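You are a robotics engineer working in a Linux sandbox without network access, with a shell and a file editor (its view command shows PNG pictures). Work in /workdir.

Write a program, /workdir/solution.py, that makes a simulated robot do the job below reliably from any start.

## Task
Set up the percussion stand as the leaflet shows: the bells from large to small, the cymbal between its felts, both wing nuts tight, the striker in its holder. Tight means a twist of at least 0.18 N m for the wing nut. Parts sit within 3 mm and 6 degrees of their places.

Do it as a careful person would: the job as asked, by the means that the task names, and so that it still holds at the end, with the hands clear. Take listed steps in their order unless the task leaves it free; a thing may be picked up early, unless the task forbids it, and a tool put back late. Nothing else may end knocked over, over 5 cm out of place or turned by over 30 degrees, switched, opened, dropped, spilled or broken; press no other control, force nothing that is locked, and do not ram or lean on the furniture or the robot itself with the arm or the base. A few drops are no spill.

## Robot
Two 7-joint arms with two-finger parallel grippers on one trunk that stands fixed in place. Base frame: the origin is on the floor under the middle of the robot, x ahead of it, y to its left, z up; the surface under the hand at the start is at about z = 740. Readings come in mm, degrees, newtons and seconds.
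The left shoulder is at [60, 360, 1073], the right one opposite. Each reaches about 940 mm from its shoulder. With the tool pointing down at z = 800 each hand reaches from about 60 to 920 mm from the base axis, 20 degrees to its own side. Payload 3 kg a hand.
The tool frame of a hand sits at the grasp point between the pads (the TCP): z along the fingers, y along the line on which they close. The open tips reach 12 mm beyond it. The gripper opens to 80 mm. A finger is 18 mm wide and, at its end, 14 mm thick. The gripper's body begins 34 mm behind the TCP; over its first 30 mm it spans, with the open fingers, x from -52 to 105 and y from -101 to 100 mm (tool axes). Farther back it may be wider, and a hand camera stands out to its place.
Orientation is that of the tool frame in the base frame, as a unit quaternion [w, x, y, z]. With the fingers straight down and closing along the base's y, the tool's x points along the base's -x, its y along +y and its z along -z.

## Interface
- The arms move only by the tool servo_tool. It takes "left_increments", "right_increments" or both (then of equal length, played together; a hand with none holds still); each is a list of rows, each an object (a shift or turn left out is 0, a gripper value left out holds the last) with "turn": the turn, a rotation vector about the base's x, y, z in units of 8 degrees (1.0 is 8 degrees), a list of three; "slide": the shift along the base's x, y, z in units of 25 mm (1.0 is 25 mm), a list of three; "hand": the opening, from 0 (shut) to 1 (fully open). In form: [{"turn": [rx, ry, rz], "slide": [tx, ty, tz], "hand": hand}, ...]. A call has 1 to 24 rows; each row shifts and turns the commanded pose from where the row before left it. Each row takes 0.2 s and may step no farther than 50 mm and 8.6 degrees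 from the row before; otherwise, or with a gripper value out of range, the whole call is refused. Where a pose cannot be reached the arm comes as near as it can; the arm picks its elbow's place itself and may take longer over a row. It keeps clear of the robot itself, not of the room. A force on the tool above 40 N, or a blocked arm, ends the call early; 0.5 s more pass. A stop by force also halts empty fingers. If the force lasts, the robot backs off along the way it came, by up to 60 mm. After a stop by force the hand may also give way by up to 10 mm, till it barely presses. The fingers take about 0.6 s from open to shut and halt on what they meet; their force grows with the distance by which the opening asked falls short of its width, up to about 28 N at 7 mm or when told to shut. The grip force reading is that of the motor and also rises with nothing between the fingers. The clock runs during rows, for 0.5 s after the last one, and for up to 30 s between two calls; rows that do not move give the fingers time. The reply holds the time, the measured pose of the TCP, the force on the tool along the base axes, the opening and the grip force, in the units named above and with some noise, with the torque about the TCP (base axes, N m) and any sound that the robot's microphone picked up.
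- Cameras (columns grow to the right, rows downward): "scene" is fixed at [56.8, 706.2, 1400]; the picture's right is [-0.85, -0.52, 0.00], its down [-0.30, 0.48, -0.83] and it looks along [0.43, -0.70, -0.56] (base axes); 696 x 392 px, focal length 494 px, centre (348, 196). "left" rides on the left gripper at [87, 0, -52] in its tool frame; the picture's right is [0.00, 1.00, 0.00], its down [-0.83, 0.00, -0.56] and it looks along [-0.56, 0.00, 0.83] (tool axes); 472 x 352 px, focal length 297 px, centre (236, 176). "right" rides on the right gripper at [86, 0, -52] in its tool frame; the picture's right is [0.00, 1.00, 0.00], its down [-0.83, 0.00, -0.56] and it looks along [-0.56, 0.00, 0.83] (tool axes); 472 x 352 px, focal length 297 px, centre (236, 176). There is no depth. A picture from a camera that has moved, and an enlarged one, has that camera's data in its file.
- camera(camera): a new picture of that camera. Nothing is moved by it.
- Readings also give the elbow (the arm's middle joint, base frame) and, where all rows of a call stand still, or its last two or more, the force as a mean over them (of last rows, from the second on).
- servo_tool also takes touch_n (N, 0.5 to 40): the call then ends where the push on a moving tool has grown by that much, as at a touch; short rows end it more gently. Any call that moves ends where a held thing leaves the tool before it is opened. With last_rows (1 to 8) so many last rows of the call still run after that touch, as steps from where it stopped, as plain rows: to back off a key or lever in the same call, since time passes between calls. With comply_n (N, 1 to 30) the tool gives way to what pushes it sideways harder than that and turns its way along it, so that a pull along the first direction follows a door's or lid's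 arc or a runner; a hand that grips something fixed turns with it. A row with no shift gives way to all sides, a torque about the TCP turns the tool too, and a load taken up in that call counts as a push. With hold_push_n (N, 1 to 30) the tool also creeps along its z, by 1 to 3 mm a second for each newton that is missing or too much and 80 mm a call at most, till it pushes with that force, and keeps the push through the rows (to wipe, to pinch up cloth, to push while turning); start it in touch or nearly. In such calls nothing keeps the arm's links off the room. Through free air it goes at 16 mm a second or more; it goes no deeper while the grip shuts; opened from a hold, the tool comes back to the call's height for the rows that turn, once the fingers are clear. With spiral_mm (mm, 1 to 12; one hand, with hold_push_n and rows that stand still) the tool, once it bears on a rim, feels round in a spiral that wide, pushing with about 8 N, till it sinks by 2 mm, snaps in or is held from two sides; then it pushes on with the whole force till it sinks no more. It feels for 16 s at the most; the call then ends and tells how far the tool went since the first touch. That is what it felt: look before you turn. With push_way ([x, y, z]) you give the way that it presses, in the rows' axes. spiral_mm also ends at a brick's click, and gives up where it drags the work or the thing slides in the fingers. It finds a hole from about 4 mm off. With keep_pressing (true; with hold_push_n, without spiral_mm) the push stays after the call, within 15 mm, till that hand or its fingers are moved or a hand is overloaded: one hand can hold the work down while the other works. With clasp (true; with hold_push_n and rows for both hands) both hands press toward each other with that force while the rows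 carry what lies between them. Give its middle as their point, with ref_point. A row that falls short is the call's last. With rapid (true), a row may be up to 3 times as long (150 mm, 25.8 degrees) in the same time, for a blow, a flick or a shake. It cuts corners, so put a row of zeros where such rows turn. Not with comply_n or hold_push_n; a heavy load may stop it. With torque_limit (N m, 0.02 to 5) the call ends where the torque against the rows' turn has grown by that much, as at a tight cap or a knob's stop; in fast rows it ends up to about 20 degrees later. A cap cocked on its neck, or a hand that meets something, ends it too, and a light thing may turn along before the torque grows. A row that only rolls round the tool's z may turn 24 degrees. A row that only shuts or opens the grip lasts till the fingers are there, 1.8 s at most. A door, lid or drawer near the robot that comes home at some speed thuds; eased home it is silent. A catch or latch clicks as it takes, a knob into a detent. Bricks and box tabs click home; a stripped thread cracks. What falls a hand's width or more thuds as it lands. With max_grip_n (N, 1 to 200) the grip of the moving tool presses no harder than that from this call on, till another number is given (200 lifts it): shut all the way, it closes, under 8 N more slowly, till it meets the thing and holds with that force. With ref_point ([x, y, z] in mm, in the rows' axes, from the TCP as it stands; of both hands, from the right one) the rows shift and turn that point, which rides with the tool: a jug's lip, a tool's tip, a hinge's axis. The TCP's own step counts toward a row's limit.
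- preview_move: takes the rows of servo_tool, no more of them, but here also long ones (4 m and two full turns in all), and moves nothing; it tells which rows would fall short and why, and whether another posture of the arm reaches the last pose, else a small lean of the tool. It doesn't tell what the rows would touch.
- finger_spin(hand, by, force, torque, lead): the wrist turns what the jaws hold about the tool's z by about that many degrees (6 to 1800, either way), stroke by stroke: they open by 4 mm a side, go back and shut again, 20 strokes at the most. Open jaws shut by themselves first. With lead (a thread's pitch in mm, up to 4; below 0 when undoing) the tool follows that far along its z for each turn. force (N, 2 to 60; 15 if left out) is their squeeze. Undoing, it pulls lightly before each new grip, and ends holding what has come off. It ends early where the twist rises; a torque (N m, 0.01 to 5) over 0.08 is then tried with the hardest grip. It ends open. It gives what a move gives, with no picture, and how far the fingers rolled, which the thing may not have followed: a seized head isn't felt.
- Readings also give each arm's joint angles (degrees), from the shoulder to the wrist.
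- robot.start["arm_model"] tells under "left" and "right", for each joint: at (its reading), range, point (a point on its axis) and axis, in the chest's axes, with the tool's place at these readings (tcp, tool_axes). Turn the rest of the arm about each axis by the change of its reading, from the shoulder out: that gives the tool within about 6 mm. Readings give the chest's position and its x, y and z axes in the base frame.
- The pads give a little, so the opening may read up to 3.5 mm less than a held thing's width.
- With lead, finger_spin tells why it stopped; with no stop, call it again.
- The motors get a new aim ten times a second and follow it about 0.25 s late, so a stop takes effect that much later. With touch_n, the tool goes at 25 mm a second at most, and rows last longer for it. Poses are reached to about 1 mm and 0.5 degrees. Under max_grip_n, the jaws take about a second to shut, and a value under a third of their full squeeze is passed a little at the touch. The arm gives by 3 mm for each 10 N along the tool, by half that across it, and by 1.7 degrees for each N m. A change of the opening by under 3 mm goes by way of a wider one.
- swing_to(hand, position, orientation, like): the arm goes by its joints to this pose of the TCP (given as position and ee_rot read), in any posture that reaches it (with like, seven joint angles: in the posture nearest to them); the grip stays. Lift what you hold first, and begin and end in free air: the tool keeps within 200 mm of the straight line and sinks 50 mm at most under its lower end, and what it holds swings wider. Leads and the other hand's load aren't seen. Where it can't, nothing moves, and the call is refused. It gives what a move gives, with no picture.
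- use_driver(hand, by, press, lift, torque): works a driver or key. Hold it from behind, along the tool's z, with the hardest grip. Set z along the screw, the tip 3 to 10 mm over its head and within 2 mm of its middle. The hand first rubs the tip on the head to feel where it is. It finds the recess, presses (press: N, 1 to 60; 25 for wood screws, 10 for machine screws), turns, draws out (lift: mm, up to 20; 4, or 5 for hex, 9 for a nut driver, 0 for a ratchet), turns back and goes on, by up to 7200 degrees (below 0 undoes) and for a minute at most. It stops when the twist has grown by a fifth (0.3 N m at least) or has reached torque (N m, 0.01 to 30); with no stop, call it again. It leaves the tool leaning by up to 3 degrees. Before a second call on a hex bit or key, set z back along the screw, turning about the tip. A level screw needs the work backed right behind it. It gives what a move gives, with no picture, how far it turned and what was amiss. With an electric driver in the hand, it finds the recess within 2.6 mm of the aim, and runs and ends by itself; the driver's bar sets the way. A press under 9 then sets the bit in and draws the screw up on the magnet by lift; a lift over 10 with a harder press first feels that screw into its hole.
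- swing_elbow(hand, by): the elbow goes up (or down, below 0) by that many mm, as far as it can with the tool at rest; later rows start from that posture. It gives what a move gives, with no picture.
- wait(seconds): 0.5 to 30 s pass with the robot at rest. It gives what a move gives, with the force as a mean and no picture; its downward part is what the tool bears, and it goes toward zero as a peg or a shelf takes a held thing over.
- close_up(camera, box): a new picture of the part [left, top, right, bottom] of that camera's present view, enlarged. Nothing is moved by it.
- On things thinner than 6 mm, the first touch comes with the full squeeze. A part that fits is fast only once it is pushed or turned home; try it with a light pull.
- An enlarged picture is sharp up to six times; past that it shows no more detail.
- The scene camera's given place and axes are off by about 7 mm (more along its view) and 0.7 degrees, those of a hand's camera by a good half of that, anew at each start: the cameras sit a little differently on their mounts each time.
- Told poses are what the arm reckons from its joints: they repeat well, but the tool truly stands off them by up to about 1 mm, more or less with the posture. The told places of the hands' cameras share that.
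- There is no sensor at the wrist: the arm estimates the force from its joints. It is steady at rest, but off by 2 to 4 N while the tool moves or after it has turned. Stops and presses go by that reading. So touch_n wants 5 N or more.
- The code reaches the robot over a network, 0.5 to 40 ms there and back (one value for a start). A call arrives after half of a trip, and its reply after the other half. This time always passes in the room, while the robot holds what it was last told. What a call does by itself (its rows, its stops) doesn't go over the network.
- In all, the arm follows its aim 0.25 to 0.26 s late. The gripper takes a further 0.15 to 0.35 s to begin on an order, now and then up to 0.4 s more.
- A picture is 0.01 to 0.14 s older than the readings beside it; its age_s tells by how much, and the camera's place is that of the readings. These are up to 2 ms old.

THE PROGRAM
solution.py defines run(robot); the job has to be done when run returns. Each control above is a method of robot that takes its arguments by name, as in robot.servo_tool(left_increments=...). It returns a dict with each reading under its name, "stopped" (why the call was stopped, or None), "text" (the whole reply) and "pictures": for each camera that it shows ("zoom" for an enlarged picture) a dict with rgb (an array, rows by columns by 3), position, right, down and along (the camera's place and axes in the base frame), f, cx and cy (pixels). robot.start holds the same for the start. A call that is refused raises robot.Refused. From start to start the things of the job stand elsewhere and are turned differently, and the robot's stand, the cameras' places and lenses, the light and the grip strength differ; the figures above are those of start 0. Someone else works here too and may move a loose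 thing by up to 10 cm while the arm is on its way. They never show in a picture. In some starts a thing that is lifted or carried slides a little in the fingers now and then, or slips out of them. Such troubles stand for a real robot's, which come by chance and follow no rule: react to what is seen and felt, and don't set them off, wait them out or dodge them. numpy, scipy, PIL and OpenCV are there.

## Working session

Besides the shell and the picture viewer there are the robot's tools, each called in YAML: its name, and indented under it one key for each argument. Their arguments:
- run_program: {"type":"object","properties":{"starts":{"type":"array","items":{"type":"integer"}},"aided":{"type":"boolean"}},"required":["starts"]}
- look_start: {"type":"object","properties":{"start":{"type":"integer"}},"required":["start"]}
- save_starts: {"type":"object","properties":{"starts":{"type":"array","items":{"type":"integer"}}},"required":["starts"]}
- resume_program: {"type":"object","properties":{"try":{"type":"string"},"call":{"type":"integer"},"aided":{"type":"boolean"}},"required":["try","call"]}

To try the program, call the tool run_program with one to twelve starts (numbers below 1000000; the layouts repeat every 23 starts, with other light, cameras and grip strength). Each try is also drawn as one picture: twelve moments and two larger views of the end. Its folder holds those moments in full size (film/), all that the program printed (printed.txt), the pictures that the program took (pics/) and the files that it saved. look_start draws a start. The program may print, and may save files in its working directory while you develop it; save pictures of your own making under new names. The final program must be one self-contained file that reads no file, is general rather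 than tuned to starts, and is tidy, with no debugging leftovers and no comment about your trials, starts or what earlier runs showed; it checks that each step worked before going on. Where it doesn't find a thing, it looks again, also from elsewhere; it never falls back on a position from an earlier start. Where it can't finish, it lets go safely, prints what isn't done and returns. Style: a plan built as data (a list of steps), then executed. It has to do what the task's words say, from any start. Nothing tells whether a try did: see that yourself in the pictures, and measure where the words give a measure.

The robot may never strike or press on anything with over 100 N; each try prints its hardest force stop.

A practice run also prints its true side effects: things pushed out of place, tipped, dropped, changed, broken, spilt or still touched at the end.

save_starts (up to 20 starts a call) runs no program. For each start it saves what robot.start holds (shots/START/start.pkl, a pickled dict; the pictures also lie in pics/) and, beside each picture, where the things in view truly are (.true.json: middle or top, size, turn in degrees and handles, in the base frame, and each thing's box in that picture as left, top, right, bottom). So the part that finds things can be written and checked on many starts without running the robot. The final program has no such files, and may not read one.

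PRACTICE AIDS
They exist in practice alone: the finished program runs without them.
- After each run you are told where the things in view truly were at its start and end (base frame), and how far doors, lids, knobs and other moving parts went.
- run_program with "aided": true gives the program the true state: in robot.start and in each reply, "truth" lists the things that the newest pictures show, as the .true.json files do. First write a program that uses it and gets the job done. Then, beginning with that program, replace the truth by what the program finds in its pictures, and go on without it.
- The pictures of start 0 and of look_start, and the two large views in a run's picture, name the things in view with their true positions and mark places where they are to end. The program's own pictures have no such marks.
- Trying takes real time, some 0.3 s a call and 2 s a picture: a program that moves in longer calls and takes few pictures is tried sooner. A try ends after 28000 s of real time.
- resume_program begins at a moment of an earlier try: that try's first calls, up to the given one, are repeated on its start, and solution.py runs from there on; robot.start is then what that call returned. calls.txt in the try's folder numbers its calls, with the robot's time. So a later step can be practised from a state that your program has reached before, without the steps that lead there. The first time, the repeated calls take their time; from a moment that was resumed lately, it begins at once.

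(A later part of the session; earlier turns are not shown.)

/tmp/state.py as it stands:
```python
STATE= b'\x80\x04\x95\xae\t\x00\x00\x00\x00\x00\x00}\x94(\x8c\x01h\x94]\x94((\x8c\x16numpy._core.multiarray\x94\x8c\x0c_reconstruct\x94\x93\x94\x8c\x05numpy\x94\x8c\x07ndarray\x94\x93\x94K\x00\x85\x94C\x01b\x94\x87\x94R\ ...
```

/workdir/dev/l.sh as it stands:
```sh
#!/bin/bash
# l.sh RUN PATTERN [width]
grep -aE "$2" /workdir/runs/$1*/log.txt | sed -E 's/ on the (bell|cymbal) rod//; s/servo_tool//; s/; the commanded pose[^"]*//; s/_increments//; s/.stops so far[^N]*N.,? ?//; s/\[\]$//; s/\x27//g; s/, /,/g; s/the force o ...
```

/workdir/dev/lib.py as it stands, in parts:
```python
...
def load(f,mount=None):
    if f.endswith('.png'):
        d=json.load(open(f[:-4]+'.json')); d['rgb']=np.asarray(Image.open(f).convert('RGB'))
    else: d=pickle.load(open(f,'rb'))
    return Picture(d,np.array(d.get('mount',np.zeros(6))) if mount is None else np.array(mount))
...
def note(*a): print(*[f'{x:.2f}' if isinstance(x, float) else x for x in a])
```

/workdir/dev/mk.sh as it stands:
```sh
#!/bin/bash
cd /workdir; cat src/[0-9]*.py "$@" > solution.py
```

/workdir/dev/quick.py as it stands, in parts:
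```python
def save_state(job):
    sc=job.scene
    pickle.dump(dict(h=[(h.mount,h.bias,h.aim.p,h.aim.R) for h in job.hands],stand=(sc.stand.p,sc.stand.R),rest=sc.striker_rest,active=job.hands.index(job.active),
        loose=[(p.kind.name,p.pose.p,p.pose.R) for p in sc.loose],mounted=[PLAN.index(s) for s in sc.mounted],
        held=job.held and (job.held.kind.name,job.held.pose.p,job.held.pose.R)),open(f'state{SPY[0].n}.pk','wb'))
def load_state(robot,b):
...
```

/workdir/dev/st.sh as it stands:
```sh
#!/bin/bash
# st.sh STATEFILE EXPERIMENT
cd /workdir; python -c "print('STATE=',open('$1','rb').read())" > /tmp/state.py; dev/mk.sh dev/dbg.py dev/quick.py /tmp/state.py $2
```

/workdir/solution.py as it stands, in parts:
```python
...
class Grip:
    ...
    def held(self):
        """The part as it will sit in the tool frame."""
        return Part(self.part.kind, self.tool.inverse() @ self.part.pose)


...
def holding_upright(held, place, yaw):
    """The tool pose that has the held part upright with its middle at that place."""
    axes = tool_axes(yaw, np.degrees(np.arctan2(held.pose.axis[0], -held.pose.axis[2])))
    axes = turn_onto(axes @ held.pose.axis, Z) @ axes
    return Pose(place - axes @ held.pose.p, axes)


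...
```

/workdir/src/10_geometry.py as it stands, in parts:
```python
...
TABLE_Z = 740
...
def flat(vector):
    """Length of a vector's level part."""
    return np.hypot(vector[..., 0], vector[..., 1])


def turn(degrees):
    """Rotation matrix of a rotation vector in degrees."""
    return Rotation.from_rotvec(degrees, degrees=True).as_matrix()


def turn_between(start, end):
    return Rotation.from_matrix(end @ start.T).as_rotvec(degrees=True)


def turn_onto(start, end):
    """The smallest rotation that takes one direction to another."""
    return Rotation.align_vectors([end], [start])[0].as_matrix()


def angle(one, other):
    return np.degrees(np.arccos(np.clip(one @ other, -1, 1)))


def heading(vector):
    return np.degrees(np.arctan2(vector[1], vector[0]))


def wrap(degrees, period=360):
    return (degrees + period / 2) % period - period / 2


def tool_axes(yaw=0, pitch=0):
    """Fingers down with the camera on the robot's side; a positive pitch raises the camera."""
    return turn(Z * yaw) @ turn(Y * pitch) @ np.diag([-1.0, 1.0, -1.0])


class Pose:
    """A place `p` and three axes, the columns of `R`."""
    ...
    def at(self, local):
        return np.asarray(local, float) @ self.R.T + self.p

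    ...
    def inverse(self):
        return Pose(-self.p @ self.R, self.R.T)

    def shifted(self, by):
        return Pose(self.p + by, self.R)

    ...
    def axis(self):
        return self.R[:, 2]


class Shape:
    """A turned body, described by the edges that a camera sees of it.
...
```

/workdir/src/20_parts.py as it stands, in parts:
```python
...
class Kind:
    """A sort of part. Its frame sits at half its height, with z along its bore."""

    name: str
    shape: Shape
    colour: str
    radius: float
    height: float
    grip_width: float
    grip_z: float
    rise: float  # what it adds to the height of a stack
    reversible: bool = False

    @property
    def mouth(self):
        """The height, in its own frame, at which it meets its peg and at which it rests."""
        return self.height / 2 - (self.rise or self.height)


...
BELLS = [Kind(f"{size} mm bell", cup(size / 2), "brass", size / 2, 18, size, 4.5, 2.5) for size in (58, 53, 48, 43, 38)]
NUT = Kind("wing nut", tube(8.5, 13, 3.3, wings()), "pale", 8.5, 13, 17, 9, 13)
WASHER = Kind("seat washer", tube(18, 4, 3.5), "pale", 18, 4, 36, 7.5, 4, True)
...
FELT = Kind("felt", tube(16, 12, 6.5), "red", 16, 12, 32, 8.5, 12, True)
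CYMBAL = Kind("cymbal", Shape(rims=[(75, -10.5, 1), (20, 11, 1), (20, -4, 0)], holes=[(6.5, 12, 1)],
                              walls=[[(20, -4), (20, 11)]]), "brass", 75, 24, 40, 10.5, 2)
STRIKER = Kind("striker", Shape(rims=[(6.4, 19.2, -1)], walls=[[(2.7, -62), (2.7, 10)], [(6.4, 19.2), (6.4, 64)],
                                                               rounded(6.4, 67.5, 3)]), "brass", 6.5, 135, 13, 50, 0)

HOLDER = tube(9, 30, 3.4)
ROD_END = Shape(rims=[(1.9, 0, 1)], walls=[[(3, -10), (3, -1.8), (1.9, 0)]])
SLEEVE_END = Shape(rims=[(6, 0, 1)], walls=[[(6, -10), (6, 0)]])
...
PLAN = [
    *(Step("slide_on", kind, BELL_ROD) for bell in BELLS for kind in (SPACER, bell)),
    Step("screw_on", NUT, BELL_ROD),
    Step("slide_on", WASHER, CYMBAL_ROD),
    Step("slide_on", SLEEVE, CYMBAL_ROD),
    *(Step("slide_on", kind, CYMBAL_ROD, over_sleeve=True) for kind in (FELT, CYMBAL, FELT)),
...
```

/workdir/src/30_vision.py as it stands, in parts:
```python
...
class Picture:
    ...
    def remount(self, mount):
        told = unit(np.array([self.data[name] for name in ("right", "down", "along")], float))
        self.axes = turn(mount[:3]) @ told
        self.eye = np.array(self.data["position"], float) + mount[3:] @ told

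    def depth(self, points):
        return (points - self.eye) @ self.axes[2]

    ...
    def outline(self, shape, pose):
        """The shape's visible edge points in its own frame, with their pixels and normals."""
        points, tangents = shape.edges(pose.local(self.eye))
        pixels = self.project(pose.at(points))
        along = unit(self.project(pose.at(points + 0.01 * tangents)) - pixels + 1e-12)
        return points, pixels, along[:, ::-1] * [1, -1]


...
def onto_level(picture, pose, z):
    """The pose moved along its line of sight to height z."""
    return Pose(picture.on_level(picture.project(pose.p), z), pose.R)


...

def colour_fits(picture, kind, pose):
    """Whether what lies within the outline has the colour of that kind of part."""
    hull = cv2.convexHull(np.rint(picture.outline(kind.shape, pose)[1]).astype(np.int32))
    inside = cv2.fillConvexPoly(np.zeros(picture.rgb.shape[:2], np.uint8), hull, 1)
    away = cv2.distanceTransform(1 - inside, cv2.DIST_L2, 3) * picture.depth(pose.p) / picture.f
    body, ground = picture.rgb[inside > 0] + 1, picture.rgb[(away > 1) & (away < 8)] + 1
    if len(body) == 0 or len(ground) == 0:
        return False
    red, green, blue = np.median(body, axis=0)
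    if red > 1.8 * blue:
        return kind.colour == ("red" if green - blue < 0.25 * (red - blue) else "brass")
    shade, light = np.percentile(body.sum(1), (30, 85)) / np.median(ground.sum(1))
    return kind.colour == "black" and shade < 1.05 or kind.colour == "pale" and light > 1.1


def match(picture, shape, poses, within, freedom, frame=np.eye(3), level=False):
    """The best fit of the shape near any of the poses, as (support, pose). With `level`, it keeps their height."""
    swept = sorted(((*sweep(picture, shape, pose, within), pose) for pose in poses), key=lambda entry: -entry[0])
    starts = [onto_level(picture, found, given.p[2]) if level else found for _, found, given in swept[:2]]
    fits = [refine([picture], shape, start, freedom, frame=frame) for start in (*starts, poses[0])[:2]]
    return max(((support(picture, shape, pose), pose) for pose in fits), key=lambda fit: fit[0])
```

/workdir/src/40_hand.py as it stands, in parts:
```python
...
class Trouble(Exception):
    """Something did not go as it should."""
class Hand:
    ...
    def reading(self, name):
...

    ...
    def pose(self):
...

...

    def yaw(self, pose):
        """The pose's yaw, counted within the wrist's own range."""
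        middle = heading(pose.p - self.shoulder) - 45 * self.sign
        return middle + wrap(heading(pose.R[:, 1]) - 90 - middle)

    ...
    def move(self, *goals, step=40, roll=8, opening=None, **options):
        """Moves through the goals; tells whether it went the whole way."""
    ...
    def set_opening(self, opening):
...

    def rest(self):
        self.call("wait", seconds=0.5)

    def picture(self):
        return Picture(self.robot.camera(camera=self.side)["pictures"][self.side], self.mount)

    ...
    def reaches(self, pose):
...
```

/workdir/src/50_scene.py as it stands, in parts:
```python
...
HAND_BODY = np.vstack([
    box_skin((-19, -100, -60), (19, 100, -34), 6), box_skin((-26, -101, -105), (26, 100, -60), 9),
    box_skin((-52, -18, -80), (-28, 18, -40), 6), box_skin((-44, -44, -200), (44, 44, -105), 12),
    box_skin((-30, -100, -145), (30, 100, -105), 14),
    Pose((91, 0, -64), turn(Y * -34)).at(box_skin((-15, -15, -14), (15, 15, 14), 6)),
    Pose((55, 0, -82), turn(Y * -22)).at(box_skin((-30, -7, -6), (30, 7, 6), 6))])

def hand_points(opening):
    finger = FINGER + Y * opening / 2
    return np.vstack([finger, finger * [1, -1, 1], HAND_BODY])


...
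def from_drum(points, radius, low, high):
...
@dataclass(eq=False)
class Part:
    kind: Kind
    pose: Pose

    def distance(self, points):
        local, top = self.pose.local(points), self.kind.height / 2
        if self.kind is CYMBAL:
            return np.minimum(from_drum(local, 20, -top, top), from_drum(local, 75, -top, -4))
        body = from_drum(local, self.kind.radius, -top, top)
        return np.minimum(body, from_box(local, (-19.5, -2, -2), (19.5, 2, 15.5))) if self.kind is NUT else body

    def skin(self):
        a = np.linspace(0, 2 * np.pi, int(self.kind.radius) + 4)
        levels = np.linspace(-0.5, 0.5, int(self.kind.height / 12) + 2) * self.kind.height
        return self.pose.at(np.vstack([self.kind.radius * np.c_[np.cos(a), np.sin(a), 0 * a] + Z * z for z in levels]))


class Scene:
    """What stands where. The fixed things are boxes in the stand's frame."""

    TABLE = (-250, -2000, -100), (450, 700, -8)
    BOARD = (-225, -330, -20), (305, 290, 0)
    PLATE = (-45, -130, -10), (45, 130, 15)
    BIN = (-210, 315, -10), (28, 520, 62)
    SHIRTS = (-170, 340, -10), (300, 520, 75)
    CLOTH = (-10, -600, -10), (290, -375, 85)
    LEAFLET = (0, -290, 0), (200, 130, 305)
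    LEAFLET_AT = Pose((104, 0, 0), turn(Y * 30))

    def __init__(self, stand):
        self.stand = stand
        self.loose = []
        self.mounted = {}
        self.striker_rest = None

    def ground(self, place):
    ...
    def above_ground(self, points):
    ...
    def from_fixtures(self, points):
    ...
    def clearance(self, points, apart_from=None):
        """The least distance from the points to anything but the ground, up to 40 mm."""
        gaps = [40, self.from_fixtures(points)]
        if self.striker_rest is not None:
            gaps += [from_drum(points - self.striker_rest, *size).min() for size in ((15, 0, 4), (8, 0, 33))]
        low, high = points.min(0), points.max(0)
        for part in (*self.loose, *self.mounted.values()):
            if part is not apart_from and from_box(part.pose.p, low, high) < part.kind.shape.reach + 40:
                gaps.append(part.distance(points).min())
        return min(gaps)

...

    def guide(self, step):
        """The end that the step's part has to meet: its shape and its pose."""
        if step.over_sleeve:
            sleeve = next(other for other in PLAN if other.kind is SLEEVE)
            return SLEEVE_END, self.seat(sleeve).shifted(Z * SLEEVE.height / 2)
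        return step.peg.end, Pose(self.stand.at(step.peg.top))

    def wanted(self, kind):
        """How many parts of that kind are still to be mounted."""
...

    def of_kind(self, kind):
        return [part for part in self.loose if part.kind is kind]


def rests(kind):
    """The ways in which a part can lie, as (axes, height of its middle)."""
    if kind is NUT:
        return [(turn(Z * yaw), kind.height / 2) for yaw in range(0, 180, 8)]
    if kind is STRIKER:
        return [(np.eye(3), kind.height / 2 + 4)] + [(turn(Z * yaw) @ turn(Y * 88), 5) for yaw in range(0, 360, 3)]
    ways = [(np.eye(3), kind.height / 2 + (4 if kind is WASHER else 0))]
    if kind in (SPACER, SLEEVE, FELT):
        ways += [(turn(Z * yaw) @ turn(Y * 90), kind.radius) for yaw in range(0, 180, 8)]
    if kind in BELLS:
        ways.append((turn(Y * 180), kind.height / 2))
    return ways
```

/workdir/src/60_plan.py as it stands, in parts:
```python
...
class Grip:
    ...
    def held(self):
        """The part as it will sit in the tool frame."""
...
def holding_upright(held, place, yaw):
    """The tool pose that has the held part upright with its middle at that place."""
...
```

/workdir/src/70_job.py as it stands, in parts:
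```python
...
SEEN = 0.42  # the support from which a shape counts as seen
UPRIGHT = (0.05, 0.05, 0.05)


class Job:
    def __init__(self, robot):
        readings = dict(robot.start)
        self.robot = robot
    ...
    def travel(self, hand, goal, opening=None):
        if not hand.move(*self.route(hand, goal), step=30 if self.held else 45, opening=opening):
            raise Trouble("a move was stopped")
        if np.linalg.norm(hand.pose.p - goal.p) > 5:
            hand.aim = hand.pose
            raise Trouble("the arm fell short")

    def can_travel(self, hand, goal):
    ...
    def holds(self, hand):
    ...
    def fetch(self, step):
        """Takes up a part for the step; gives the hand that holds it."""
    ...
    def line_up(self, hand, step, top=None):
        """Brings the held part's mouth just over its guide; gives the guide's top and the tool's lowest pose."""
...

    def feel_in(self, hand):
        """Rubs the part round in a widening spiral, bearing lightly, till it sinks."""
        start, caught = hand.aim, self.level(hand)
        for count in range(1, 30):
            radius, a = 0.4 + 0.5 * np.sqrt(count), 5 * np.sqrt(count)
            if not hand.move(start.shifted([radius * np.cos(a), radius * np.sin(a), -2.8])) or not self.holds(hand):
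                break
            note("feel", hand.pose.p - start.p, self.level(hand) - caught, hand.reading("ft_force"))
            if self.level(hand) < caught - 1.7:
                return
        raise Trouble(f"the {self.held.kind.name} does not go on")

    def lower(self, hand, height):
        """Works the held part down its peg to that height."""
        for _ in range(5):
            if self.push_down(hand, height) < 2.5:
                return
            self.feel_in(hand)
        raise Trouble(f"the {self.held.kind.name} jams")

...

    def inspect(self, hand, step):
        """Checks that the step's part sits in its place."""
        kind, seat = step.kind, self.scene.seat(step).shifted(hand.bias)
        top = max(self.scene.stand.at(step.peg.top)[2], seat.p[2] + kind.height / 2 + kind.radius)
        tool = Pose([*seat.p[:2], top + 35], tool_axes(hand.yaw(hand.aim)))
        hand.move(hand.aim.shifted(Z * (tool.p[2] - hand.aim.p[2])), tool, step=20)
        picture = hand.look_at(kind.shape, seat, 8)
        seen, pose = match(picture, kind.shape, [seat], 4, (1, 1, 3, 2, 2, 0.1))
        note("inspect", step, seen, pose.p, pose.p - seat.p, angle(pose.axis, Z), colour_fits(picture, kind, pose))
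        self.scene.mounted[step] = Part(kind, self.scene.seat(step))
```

```bash
cd /workdir && python - <<'E'
p='src/20_parts.py'; s=open(p).read()
a=s.index('CYMBAL = Kind'); b=s.index('STRIKER = Kind')
s=s[:a]+'''CYMBAL = Kind("cymbal", Shape(rims=[(74.9, -9, 1), (21.4, 11.1, 1), (21.8, -3.3, 0)], holes=[(6.5, 12, 1)],
                              walls=[[(21.8, -3.3), (21.6, 11)]]), "brass", 75, 24, 43.5, 11.5, 2)
'''+s[b:]
open(p,'w').write(s)
p='src/40_hand.py'; s=open(p).read()
s=s.replace('''    def yaw(self, pose):
        """The pose's yaw, counted within the wrist's own range."""
        middle = heading(pose.p - self.shoulder) - 45 * self.sign
''','''    def middle_yaw(self, place):
        """The yaw at which the wrist is in the middle of its range."""
        return heading(place - self.shoulder) - 45 * self.sign

    def yaw(self, pose):
        """The pose's yaw, counted within the wrist's own range."""
        middle = self.middle_yaw(pose.p)
''')
s=s.replace('''    def picture(self):''','''    def twist(self):
        """The torque on the tool about the vertical, at rest."""
        self.rest()
        return self.reading("wrist_torque")[2]

    def picture(self):''')
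open(p,'w').write(s)
p='src/70_job.py'; s=open(p).read()
a=s.index("    def feel_in"); b=s.index("    def lower")
s=s[:a]+'''    def feel_in(self, hand):
        """Dabs the part on what it has caught on, farther and farther round, till it sinks."""
        start, caught = hand.aim, self.level(hand)
        for count in range(1, 32):
            spot = start.shifted(turn(Z * 137.5 * count) @ X * (0.3 + 0.45 * np.sqrt(count)) + Z)
            lifted = Pose([*hand.aim.p[:2], spot.p[2]], spot.R)
            if not hand.move(lifted, spot, spot, spot.shifted(-Z * 3.8), step=2.5) or not self.holds(hand):
                break
            note("feel", hand.pose.p - start.p, self.level(hand) - caught, hand.reading("ft_force"))
            if self.level(hand) < caught - 1.7:
                return
        raise Trouble(f"the {self.held.kind.name} does not go on")

'''+s[b:]
s=s.replace('''    def inspect(self''','''    def screw_on(self, step):
        hand = self.fetch(step)
        top, _ = self.line_up(hand, step)
        self.lower(hand, top[2] - 1.5)
        self.tighten(hand, step, top)
        self.inspect(hand, step)

    def tighten(self, hand, step, top):
        """Runs the held nut down by half turns, with a new hold for each, till it is tight; ends open."""
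        nut, level = self.held, self.level(hand)
        seat = self.scene.seat(step).p[2] + hand.bias[2]
        last = min(hand.yaw(hand.aim), hand.middle_yaw(top) - 100)
        self.held = None
        for _ in range(MOST_STROKES):
            level = max(level - THREAD_PITCH * (hand.yaw(hand.aim) - last) / 360, seat)
            ran_free = hand.move(holding_upright(nut, np.r_[top[:2], level - 1], last), torque_limit=2.5 * TIGHT)
            strain = 0 if ran_free else hand.twist()
            hand.set_opening(CLEAR_OF_WINGS)
            if ran_free:
                nut = Part(NUT, Pose(Z * NUT.grip_z, tool_axes()))
                hand.move(holding_upright(nut, np.r_[top[:2], level], last + 180))
            elif strain - hand.twist() > 2 * TIGHT:
                note("tight", strain - hand.reading("wrist_torque")[2], level - seat)
                return
            hand.set_opening(0)
            if not NUT.grip_width - 4 < hand.opening < NUT.grip_width + 8:
                raise Trouble("the wing nut is not between the fingers")
        raise Trouble("the wing nut does not get tight")

    def inspect(self''')
s=s.replace('''UPRIGHT = (0.05, 0.05, 0.05)
''','''UPRIGHT = (0.05, 0.05, 0.05)
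TIGHT = 0.18  # N m
THREAD_PITCH = 1
MOST_STROKES = 30
CLEAR_OF_WINGS = 50
''')
s=s.replace('''        if np.linalg.norm(hand.pose.p - goal.p) > 5:
            hand.aim = hand.pose
            raise Trouble("the arm fell short")
''','''        if np.linalg.norm(hand.pose.p - goal.p) > 1.8 or np.linalg.norm(turn_between(hand.pose.R, goal.R)) > 0.7:
            note("resync", hand.pose.p - goal.p, turn_between(hand.pose.R, goal.R))
            hand.aim = hand.pose
            if np.linalg.norm(hand.pose.p - goal.p) > 6 or not hand.move(goal):
                raise Trouble("the arm fell short")
''')
open(p,'w').write(s)
E
cat > dev/e8.py <<'E'
@quiet
def run(robot):
    job=load_state(robot,STATE)
    for step in PLAN[14:]:
        note('STEP',step,_time.process_time()); getattr(job,step.action)(step); save_state(job)
E
dev/st.sh runs/016_start0/state93.pk dev/e8.py; grep -c . runs/016_start0/calls.txt; tail -1 runs/016_start0/calls.txt
```

```text
425
425 960.3 s servo_tool
```

resume_program:
  try: "016_start0"
  call: 415

```text
start 0: the program ran to its end; ended at 1036 s after 48 calls; force stops 0; side effects: none; picture: runs/017_start0/film.png
truly, at the start (base frame, mm): bell spacer middle [304.0, 109.0, 750.0], turned 144.0 degrees; cup bell middle [465.0, 285.0, 757.0], turned 90.0 degrees; bell spacer middle [537.0, 194.0, 758.0], turned 141.0 degrees; cup bell middle [370.0, 195.0, 757.0], turned 90.0 degrees; bell spacer middle [459.0, 44.0, 758.0], turned 170.0 degrees; cup bell middle [560.0, 285.0, 757.0], turned 90.0 degrees; bell spacer middle [426.0, -109.0, 758.0], turned -95.0 degrees; cup bell middle [370.0, 285.0, 757.0], turned 90.0 degrees; bell spacer middle [389.0, -116.0, 758.0], turned -102.0 degrees; cup bell middle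 [478.0, 205.0, 757.0], turned 86.0 degrees; seat washer middle [440.0, -170.0, 754.0], turned 90.0 degrees; cymbal sleeve middle [462.0, -266.0, 760.0], turned -64.0 degrees; cymbal felt middle [365.0, -175.0, 754.0], turned 90.0 degrees; china cymbal middle [560.0, -202.0, 760.0], turned 90.0 degrees; cymbal felt middle [376.0, -247.0, 754.0], turned -32.0 degrees; bell striker middle [614.0, 217.0, 820.0], turned 90.0 degrees
truly, at the end (base frame, mm): cup bell middle [541.0, 95.0, 776.0], turned -16.0 degrees; cup bell middle [541.0, 96.0, 798.0], turned 65.0 degrees; cup bell middle [541.0, 96.0, 821.0], turned -57.0 degrees; cup bell middle [541.0, 96.0, 843.0], turned -87.0 degrees; cup bell middle [541.0, 96.0, 866.0], turned -11.0 degrees; cymbal sleeve middle [540.0, -29.0, 824.0], turned -38.0 degrees; china cymbal middle [540.0, -29.0, 814.0], turned 110.0 degrees; cymbal felt middle [540.0, -30.0, 832.0], turned -32.0 degrees; bell striker middle [614.0, 217.0, 819.0], turned 90.0 degrees; wing nut middle [455.0, 143.0, 759.0], turned 50.0 degrees; wing nut middle [541.0, 96.0, 885.0], turned -8.0 degrees; percussion stand middle [541.0, 41.0, 818.0], turned -91.0 degrees; work board middle [580.0, 20.0, 761.0], turned -90.0 degrees; percussion leaflet middle [742.0, -40.0, 881.0], turned -90.0 degrees; white fader cap middle [590.0, -652.0, 747.0], turned -115.0 degrees; band t-shirt middle [667.0, -437.0, 770.0], its own corners (two of the hem, then the upper outer ends) [[561.0, -396.0, 743.0], [661.0, -503.0, 741.0], [670.0, -478.0, 741.0], [632.0, -356.0, 741.0]], the middle of its top edge [746.0, -449.0, 744.0], 19% lying open
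```

```bash
cd /workdir && dev/l.sh 017 '^#.*(STEP|held|guide|push|inspect|feel|CRASH|take|tight|resync)' 400;  dev/l.sh 017 torque_limit | tail -4
```

```text
# 2 STEP cymbal 0.59
# 3 guide cymbal 0.58 [538.9  -30.71 835.83] [0.22 0.04 0.02]
# 7 take cymbal right [ 558.29 -202.01  770.68] 10.00 0.01 59.50 8.93
# 14 held cymbal 0.72 [ 0.53 -0.01 10.65] [ 0.14 -0.46 -0.11] [0.11 0.09] 42.70
# 18 held cymbal 0.66 [ 0.37  0.07 10.63] [-0.16  0.08 -0.03] [0.09 0.16] 42.70
# 23 push [539.33 -30.56 813.27] -0.04 [-0.9 -0.2 -2.3]
# 26 inspect cymbal 0.66 [538.56 -30.08 812.99] [-0.12  0.67  0.18] 0.14 True
# 26 STEP felt 30.37
# 29 resync [-2.08 -0.91 -0.77] [-0.14 -0.08 -0.09]
# 32 take felt left [ 377.15 -246.75  763.97] -30.00 0.00 48 8.78
# 38 held felt 0.60 [ 0.92 -0.21  7.93] [ 0.03  0.04 -0.83] [0.06 0.26] 31.30
# 41 guide felt 0.60 [540.02 -28.65 837.91] [1.32 0.22 0.02]
# 42 held felt 0.57 [ 1.14 -0.1   7.76] [ 0.22  0.11 -0.17] [-0.04  0.24] 31.30
# 45 push [539.49 -28.88 833.24] -0.15 [-1.3 -1.1 -0.8]
# 48 inspect felt 0.66 [539.97 -29.33 832.83] [ 1.27 -0.45 -0.06] 0.09 True
# 48 STEP wing nut 57.50
# 48 CRASH note(STEP,step,_time.process_time()); getattr(job,step.action)(step); save_state(job) | File "solution.py",line 1204,in screw_on | hand = self.fetch(step) | File "solution.py",line 1112,in fetch | raise Trouble("no grip") | <run_path>.Trouble: no grip | 
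```

```bash
cd /workdir && cp -r src src_old1 && cat > src/60_plan.py <<'E'
# ---------------------------------------------------------------- choosing grips


@dataclass
class Grip:
    hand: Hand
    part: Part
    tool: Pose
    play: float  # how much wider than the part the fingers come down

    @property
    def held(self):
        """The part as it will sit in the tool frame."""
        return Part(self.part.kind, self.tool.inverse() @ self.part.pose).righted()

    @property
    def opening(self):
        return self.held.width + self.play


def awkwardness(hand, tool):
    """A cost for a tool pose: low with the fingers down and the arm at ease."""
    span, _ = hand.stretch(tool)
    yaw = wrap(heading(tool.R[:, 1]) - 90 - heading(tool.p - hand.shoulder) / 2)
    return angle(tool.axis, -Z) / 2.5 + abs(yaw) / 15 + max(0, span - 670, 290 - span) / 6


def crampedness(clearance):
    return 60 / min(clearance, 20) - 3


def cheapest_first(options, examine):
    """Yields the options, given as (cost, option), that pass; `examine` gives (further cost, result) or None."""
    passed = []
    for cost, option in [*sorted(options, key=lambda entry: entry[0]), (np.inf, None)]:
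        passed.sort(key=lambda entry: entry[0])
        while passed and passed[0][0] <= cost:
            yield passed.pop(0)[1]
        outcome = option is not None and examine(option)
        if outcome:
            passed.append((cost + outcome[0], outcome[1]))


def approaches(part):
    """The tool poses in which the fingers would close on the part."""
    kind, pose = part.kind, part.pose
    if part.lies:
        turns = [tool_axes(heading(pose.axis) + yaw, pitch) for yaw in (0, 180) for pitch in range(-90, 46, 5)]
        return [Pose(pose.at(Z * kind.side_grip_z) - 3 * axes[:, 2], axes) for axes in turns]
    lean = turn_onto(Z, pose.axis * np.sign(pose.axis[2]))
    yaws = heading(pose.R[:, 0]) + np.add.outer((0, 180), (0, -22, 22, 90)).ravel() if kind is NUT else range(-180, 180, 5)
    return [Pose(pose.p + lean @ Z * kind.grip_z, lean @ tool_axes(yaw, pitch)) for yaw in yaws for pitch in (0, -15, 20, 35)]


def grips(scene, hands, part, surcharge=lambda grip: 0):
    """Yields the ways in which a hand can take hold of the part as it lies, best first."""

    def examine(grip):
        points = grip.tool.at(hand_points(grip.opening))
        lift = next((up for up in range(7) if scene.above_ground(points + Z * up) > 1.2), None)
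        if lift is None or scene.above_ground(grip.tool.at(HAND_BODY) + Z * lift) < 4:
            return None
        clearance = scene.clearance(points + Z * lift, apart_from=part)
        grip.tool = grip.tool.shifted(Z * lift)
        extra = surcharge(grip) if clearance > 1.5 else None
        return None if extra is None else (crampedness(clearance) + lift / 3 + extra, grip)

    def cost(grip):
        across_wings = abs(grip.held.pose.R[1, 0]) if part.kind is NUT else 0
        return awkwardness(grip.hand, grip.tool) + 32 / grip.play + 12 * across_wings + 3 * hands.index(grip.hand)

    options = [Grip(hand, part, tool, play) for tool in approaches(part) for hand in hands for play in (16, 8)
               if hand.reaches(tool) and hand.reaches(Pose([*tool.p[:2], max(TABLE_Z + 160, tool.p[2] + 40)], tool.R))]
    return cheapest_first([(cost(grip), grip) for grip in options], examine)


def holding_upright(held, place, yaw):
    """The tool pose that has the held part upright with its middle at that place."""
    axes = tool_axes(yaw, held.slant)
    axes = turn_onto(axes @ held.pose.axis, Z) @ axes
    return Pose(place - axes @ held.pose.p, axes)


def lowest_level(scene, held, step, yaw):
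    """How far down its peg the hand can take the held part's middle."""
    seat, entry = scene.seat(step), scene.entry(step)
    points = holding_upright(held, entry, yaw).at(hand_points(held.width + RELEASE_PLAY))
    for down in np.arange(0, entry[2] - seat.p[2] + 3, 3):
        if min(scene.clearance(points - Z * down), scene.above_ground(points - Z * down)) < 1:
            return max(entry[2] - down + 5, seat.p[2])
    return seat.p[2]


def dockings(scene, hand, held, step):
    """Yields the yaws at which the hand can bring the held part onto its peg, best first."""
    entry = scene.entry(step)

    def examine(yaw):
        lowest = lowest_level(scene, held, step, yaw)
        if lowest > max(entry[2] - THREAD_LENGTH - 4, scene.seat(step).p[2] + 8):
            return None
        tool = holding_upright(held, np.r_[entry[:2], lowest], yaw)
        return crampedness(max(1, scene.clearance(tool.at(HAND_BODY[flat(HAND_BODY) > 30])))), yaw

    tools = {yaw: holding_upright(held, entry, yaw) for yaw in range(-180, 180, 15)}
    return cheapest_first([(awkwardness(hand, tool), yaw) for yaw, tool in tools.items()
                           if all(hand.reaches(tool.shifted(Z * up)) for up in (-25, 60))], examine)


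def direct_grips(scene, hands, part, step):
    """Yields the grips that take the part to its place in one go, best first."""
    costs = {}

    def surcharge(grip):
        hand, held = grip.hand, grip.held
        key = hand.side, round(held.slant)
        if key not in costs:
            usable = abs(held.slant) < (5 if part.kind is NUT else 75)
            yaw = next(dockings(scene, hand, held, step), None) if usable else None
            costs[key] = None if yaw is None else awkwardness(hand, holding_upright(held, scene.entry(step), yaw))
        return costs[key]

    return grips(scene, hands, part, surcharge)


def free_places(scene, hands, hand, held, axes):
    """Yields tool poses that set the held part down on the board with room all round, the tool leaning as in `axes`."""
    skin = (held.skin() - held.pose.p) @ axes.T
    front = Scene.BOARD[0][0] + flat(skin).max() + 8

    def examine(tool):
        points = tool.at(hand_points(held.width + RELEASE_PLAY))
        clearance = min(scene.clearance(points), scene.above_ground(tool.at(HAND_BODY)))
        tool = tool.shifted(Z * max(0, 0.5 - scene.above_ground(points)))
        return (crampedness(clearance), tool) if clearance > 4 else None

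    options = []
    for x, y in itertools.product(np.arange(front, -100, 20), range(-250, 250, 20)):
        place = scene.stand.at([x, y, -skin[:, 2].min()])
        room = scene.clearance(skin + place)
        stretch = max(awkwardness(either, Pose(place, tool_axes())) for either in hands)
        for turned in turn(np.outer(range(0, 360, 30), Z)) @ axes if room > 8 else ():
            tool = Pose(place + hand.bias - turned @ held.pose.p, turned)
            if hand.reaches(tool) and hand.reaches(tool.shifted(Z * 150)):
                options.append((awkwardness(hand, tool) / 2 + stretch + 400 / room + (x - front) / 15, tool))
    return cheapest_first(options, examine)


def hemmed_in(scene, hands):
    """The loose parts to which the stand will leave no easy way by the time that they are needed."""
    later, unused, parts = Scene(scene.stand), list(scene.loose), []
    for step in PLAN:
        part = next((part for part in scene.of_kind(step.kind) if part in unused), None)
        if part:
            unused.remove(part)
            grip = next(grips(later, hands, part), None)
            easy = grip and later.clearance(grip.tool.at(HAND_BODY)) > 4 and grip.held.width == part.kind.grip_width
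            if not easy and later.mounted and flat(part.pose.p - scene.stand.p) < 200:
                parts.append(part)
        later.mount(step)
    return parts

E
python - <<'E'
p='src/50_scene.py'; s=open(p).read()
s=s.replace('''class Part:
    kind: Kind
    pose: Pose

''','''class Part:
    """A part with its pose: in the base frame, or in the tool frame while it is held."""

    kind: Kind
    pose: Pose
    support: float = 1

    @property
    def lies(self):
        return abs(self.pose.axis[2]) < 0.7

    @property
    def width(self):
        """Of a held part: its width between the fingers."""
        return WING_SPAN if self.kind is NUT and abs(self.pose.R[1, 0]) > 0.8 else self.kind.grip_width

    @property
    def slant(self):
        """Of a held part: the tool's pitch at which it is upright."""
        return np.degrees(np.arctan2(self.pose.axis[0], -self.pose.axis[2]))

    def righted(self):
        """Of a held part without a top of its own: the same, with the end nearer to the wrist as its top."""
        if self.kind.reversible and self.pose.axis[2] > 0:
            return Part(self.kind, Pose(self.pose.p, self.pose.R @ turn(X * 180)))
        return self

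''')
s=s.replace("from_drum(local, 20, -top, top)","from_drum(local, 22, -top, top)")
s=s.replace("        self.striker_rest = None\n","        self.props = []  # what the washer and the striker stand on, as (foot, radius, height)\n")
s=s.replace('''        gaps = [40, self.from_fixtures(points)]
        if self.striker_rest is not None:
            gaps += [from_drum(points - self.striker_rest, *size).min() for size in ((15, 0, 4), (8, 0, 33))]
''','''        gaps = [40, self.from_fixtures(points)]
        gaps += [from_drum(points - foot, radius, 0, height).min() for foot, radius, height in self.props]
''')
s=s.replace('''    def guide(self, step):''','''    def entry(self, step):
        """Where the middle of the step's part is as it meets its peg."""
        return self.stand.at(step.peg.top) - Z * step.kind.mouth

    def mount(self, step):
        self.mounted[step] = Part(step.kind, self.seat(step))

    def guide(self, step):''')
s=s.replace('''    def of_kind(self, kind):
        return [part for part in self.loose if part.kind is kind]
''','''    def of_kind(self, kind):
        """The loose parts of that kind, first those that the growing stack would get in the way of."""
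        peg = self.stand.at([step.peg.top for step in PLAN if step.kind is kind][-1])
        return sorted((part for part in self.loose if part.kind is kind), key=lambda part: flat(part.pose.p - peg))

    def add(self, part):
        """Takes note of a loose part, unless better sightings claim its place or its kind."""
        sightings, self.loose = sorted([*self.loose, part], key=lambda other: -other.support), []
        for one in sightings:
            apart = all(min(other.distance(one.pose.p), one.distance(other.pose.p)) > 2
                        for other in (*self.loose, *self.mounted.values()))
            if apart and len(self.of_kind(one.kind)) < self.wanted(one.kind):
                self.loose.append(one)

    def note_props(self):
        for part in self.loose:
            foot = part.pose.at(-Z * (part.kind.height / 2 + PROP_HEIGHT))
            sizes = {WASHER: [(12, PROP_HEIGHT)], STRIKER: [(15, PROP_HEIGHT), (8, 33)]}.get(part.kind, [])
            self.props += [(foot, *size) for size in sizes]
''')
s=s.replace("kind.height / 2 + 4)]","kind.height / 2 + PROP_HEIGHT)]").replace("(4 if kind is WASHER else 0)","(PROP_HEIGHT if kind is WASHER else 0)")
s=s.replace('''def hand_points(opening):''','''RELEASE_PLAY = 10


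def hand_points(opening):''').replace("6))])\n\n\nRELEASE_PLAY","6))])\nRELEASE_PLAY")
open(p,'w').write(s)
p='src/20_parts.py'; s=open(p).read()
s=s.replace('''    grip_z: float
''','''    grip_z: float  # where the TCP is in a grip from above
''').replace('''    reversible: bool = False
''','''    reversible: bool = False
    side_grip_z: float = 0  # where it is gripped when it lies on its side
''')
s=s.replace('17, 9, 13)','17, 9, 13, side_grip_z=8)').replace('6.5, 135, 13, 50, 0)','6.5, 135, 13, 50, 0, side_grip_z=45)')
s=s.replace('''
HOLDER = tube''','''WING_SPAN = 38.5
PROP_HEIGHT = 4
THREAD_LENGTH = 17.5
THREAD_PITCH = 1
TIGHT = 0.18  # N m

HOLDER = tube''')
s=s.replace('"slide_on"','"slide_down"').replace('"screw_on"','"screw_down"')
open(p,'w').write(s)
E
cd dev; cat > t8.py <<'E'
from lib import *
import re
ml=np.array([-0.1,0.2,-0.27,0.72,1.87,0.46]); mr=np.array([0.17,-0.41,-0.13,0,4.46,3.85])
for l in open('../runs/009_start0/log.txt'):
    m=re.match(r'# (\d+) spot \[(.*?)\] (.*)',l)
    if m and 'bell' in m[3]:
        p=load(f'../runs/009_start0/{int(m[1]):04d}.pkl'); p.remount(ml if p.data['side']=='left' else mr); place=np.array(m[2].split(),float)
        out=[]
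        for k in BELLS:
            s,q=match(p,k.shape,[onto_level(p,Pose(place,a),748.9+h) for a,h in rests(k)],8+k.shape.reach,(9,9,.3,.1,.1,9),level=True); out.append(f'{s:.2f} {q.p.round()}')
        print(m[1],place[:2],re.findall(r'0\.\d+',m[3]),out)
E
python t8.py | head -12
```

```text
112 [ 531. -209.] ['0.46', '0.45', '0.43', '0.73'] ['0.46 [ 556. -209.  758.]', '0.45 [ 556. -207.  758.]', '0.29 [ 561. -202.  758.]', '0.43 [ 556. -202.  758.]', '0.41 [ 562. -202.  758.]']
114 [ 531. -189.] ['0.45', '0.73'] ['0.46 [ 557. -210.  758.]', '0.29 [ 562. -201.  758.]', '0.40 [ 559. -205.  758.]', '0.41 [ 557. -203.  758.]', '0.39 [ 559. -200.  758.]']
141 [362. 289.] ['0.44', '0.53', '0.63', '0.86', '0.77'] ['0.44 [371. 285. 758.]', '0.53 [371. 285. 758.]', '0.63 [371. 285. 758.]', '0.86 [371. 286. 758.]', '0.77 [371. 285. 758.]']
142 [559. 302.] ['0.5', '0.58', '0.84', '0.67', '0.63'] ['0.50 [560. 286. 758.]', '0.58 [560. 286. 758.]', '0.83 [560. 286. 758.]', '0.68 [561. 284. 758.]', '0.62 [560. 286. 758.]']
144 [456. 277.] ['0.86', '0.84', '0.6', '0.59', '0.44'] ['0.86 [465. 286. 758.]', '0.84 [465. 286. 758.]', '0.63 [468. 287. 758.]', '0.59 [465. 286. 758.]', '0.44 [465. 286. 758.]']
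147 [475. 204.] ['0.48', '0.47', '0.55', '0.62', '0.86'] ['0.48 [478. 206. 758.]', '0.47 [478. 206. 758.]', '0.55 [478. 206. 758.]', '0.62 [478. 206. 758.]', '0.86 [478. 206. 758.]']
148 [357. 204.] ['0.68', '0.87', '0.84', '0.61', '0.66'] ['0.68 [371. 196. 758.]', '0.87 [371. 196. 758.]', '0.84 [371. 196. 758.]', '0.61 [371. 196. 758.]', '0.67 [371. 196. 758.]']
158 [491. 311.] ['0.85', '0.83', '0.62', '0.54', '0.51'] ['0.85 [465. 286. 758.]', '0.82 [465. 286. 758.]', '0.62 [465. 286. 758.]', '0.55 [465. 286. 758.]', '0.51 [465. 286. 758.]']
161 [501. 166.] ['0.48', '0.57'] ['0.59 [478. 206. 758.]', '0.43 [538. 195. 758.]', '0.27 [518. 147. 758.]', '0.27 [478. 198. 758.]', '0.27 [471. 195. 758.]']
177 [444. 172.] ['0.57', '0.57', '0.58', '0.67'] ['0.57 [478. 206. 758.]', '0.57 [478. 206. 758.]', '0.58 [478. 206. 758.]', '0.45 [455. 144. 758.]', '0.41 [455. 144. 758.]']
182 [526. 256.] ['0.68', '0.86', '0.74'] ['0.44 [544. 268. 758.]', '0.68 [560. 286. 758.]', '0.86 [560. 286. 758.]', '0.74 [560. 286. 758.]', '0.42 [534. 260. 758.]']
```

```bash
cd /workdir && python - <<'E'
p='src/30_vision.py'; s=open(p).read()
a=s.index("def colour_fits"); b=s.index("def match")
s=s[:a]+'''def colour_fits(picture, kind, pose):
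    """Whether what lies within the outline has the colour of that kind of part; a bell's must end at the outline."""
    hull = cv2.convexHull(np.rint(picture.outline(kind.shape, pose)[1]).astype(np.int32))
    inside = cv2.fillConvexPoly(np.zeros(picture.rgb.shape[:2], np.uint8), hull, 1)
    away = cv2.distanceTransform(1 - inside, cv2.DIST_L2, 3) - cv2.distanceTransform(inside, cv2.DIST_L2, 3)
    away = np.clip(away, -1e4, 1e4) * picture.depth(pose.p) / picture.f
    body, ground, edge, fringe = zones = [picture.rgb[(away > low) & (away < high)] + 3
                                          for low, high in ((-99, 0), (1, 8), (-2.6, 0), (0, 2.6))]
    if min(map(len, zones)) == 0:
        return False
    if kind in BELLS:
        TINT.append((np.median(edge[:, 2] / edge[:, 0]), np.median(fringe[:, 2] / fringe[:, 0]))) # note(
        if np.median(edge[:, 2] / edge[:, 0]) > 0.65 * np.median(fringe[:, 2] / fringe[:, 0]):
            return False
    red, green, blue = np.median(body, axis=0)
    if red > 1.7 * blue:
        return kind.colour == ("red" if green - blue < 0.25 * (red - blue) else "brass")
    shade, light = np.percentile(body.sum(1), (30, 85)) / np.median(ground.sum(1))
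    return kind.colour == "black" and shade < 1.05 or kind.colour == "pale" and light > 1.1


'''+s[b:]
open(p,'w').write(s)
E
cd dev; sed -i "s/out.append(f'{s:.2f} {q.p.round()}')/TINT.clear(); c=colour_fits(p,k,q); out.append(f'{int(c)} {TINT[0][0]:.2f} {TINT[0][1]:.2f}' if TINT else '-')/; s/re.findall.*m\[3\]),out/out/" t8.py; echo "TINT=[]" >> lib.py; python t8.py | head -12
```

```text
112 [ 531. -209.] ['0 0.19 0.19', '0 0.17 0.19', '0 0.16 0.19', '0 0.14 0.18', '0 0.21 0.15']
114 [ 531. -189.] ['0 0.18 0.19', '0 0.15 0.19', '0 0.18 0.16', '0 0.17 0.16', '0 0.22 0.16']
141 [362. 289.] ['0 0.85 0.85', '0 0.85 0.85', '0 0.83 0.85', '1 0.29 0.83', '0 0.23 0.29']
142 [559. 302.] ['0 0.89 0.90', '0 0.85 0.90', '1 0.31 0.86', '1 0.24 0.43', '0 0.22 0.22']
144 [456. 277.] ['1 0.28 0.83', '0 0.21 0.28', '0 0.23 0.23', '0 0.25 0.24', '0 0.25 0.25']
147 [475. 204.] ['0 0.89 0.89', '0 0.89 0.89', '0 0.88 0.89', '0 0.81 0.88', '1 0.25 0.82']
148 [357. 204.] ['0 0.82 0.85', '1 0.26 0.83', '0 0.22 0.26', '0 0.24 0.22', '0 0.23 0.24']
158 [491. 311.] ['1 0.29 0.82', '0 0.22 0.29', '0 0.23 0.21', '0 0.24 0.23', '0 0.25 0.24']
161 [501. 166.] ['0 0.89 0.90', '0 0.90 0.90', '0 0.80 0.80', '0 0.83 0.87', '0 0.68 0.79']
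177 [444. 172.] ['0 0.86 0.86', '0 0.85 0.86', '0 0.84 0.86', '0 0.87 0.86', '0 0.88 0.87']
182 [526. 256.] ['0 0.88 0.90', '0 0.84 0.86', '1 0.31 0.85', '0 0.21 0.32', '0 0.83 0.86']
```

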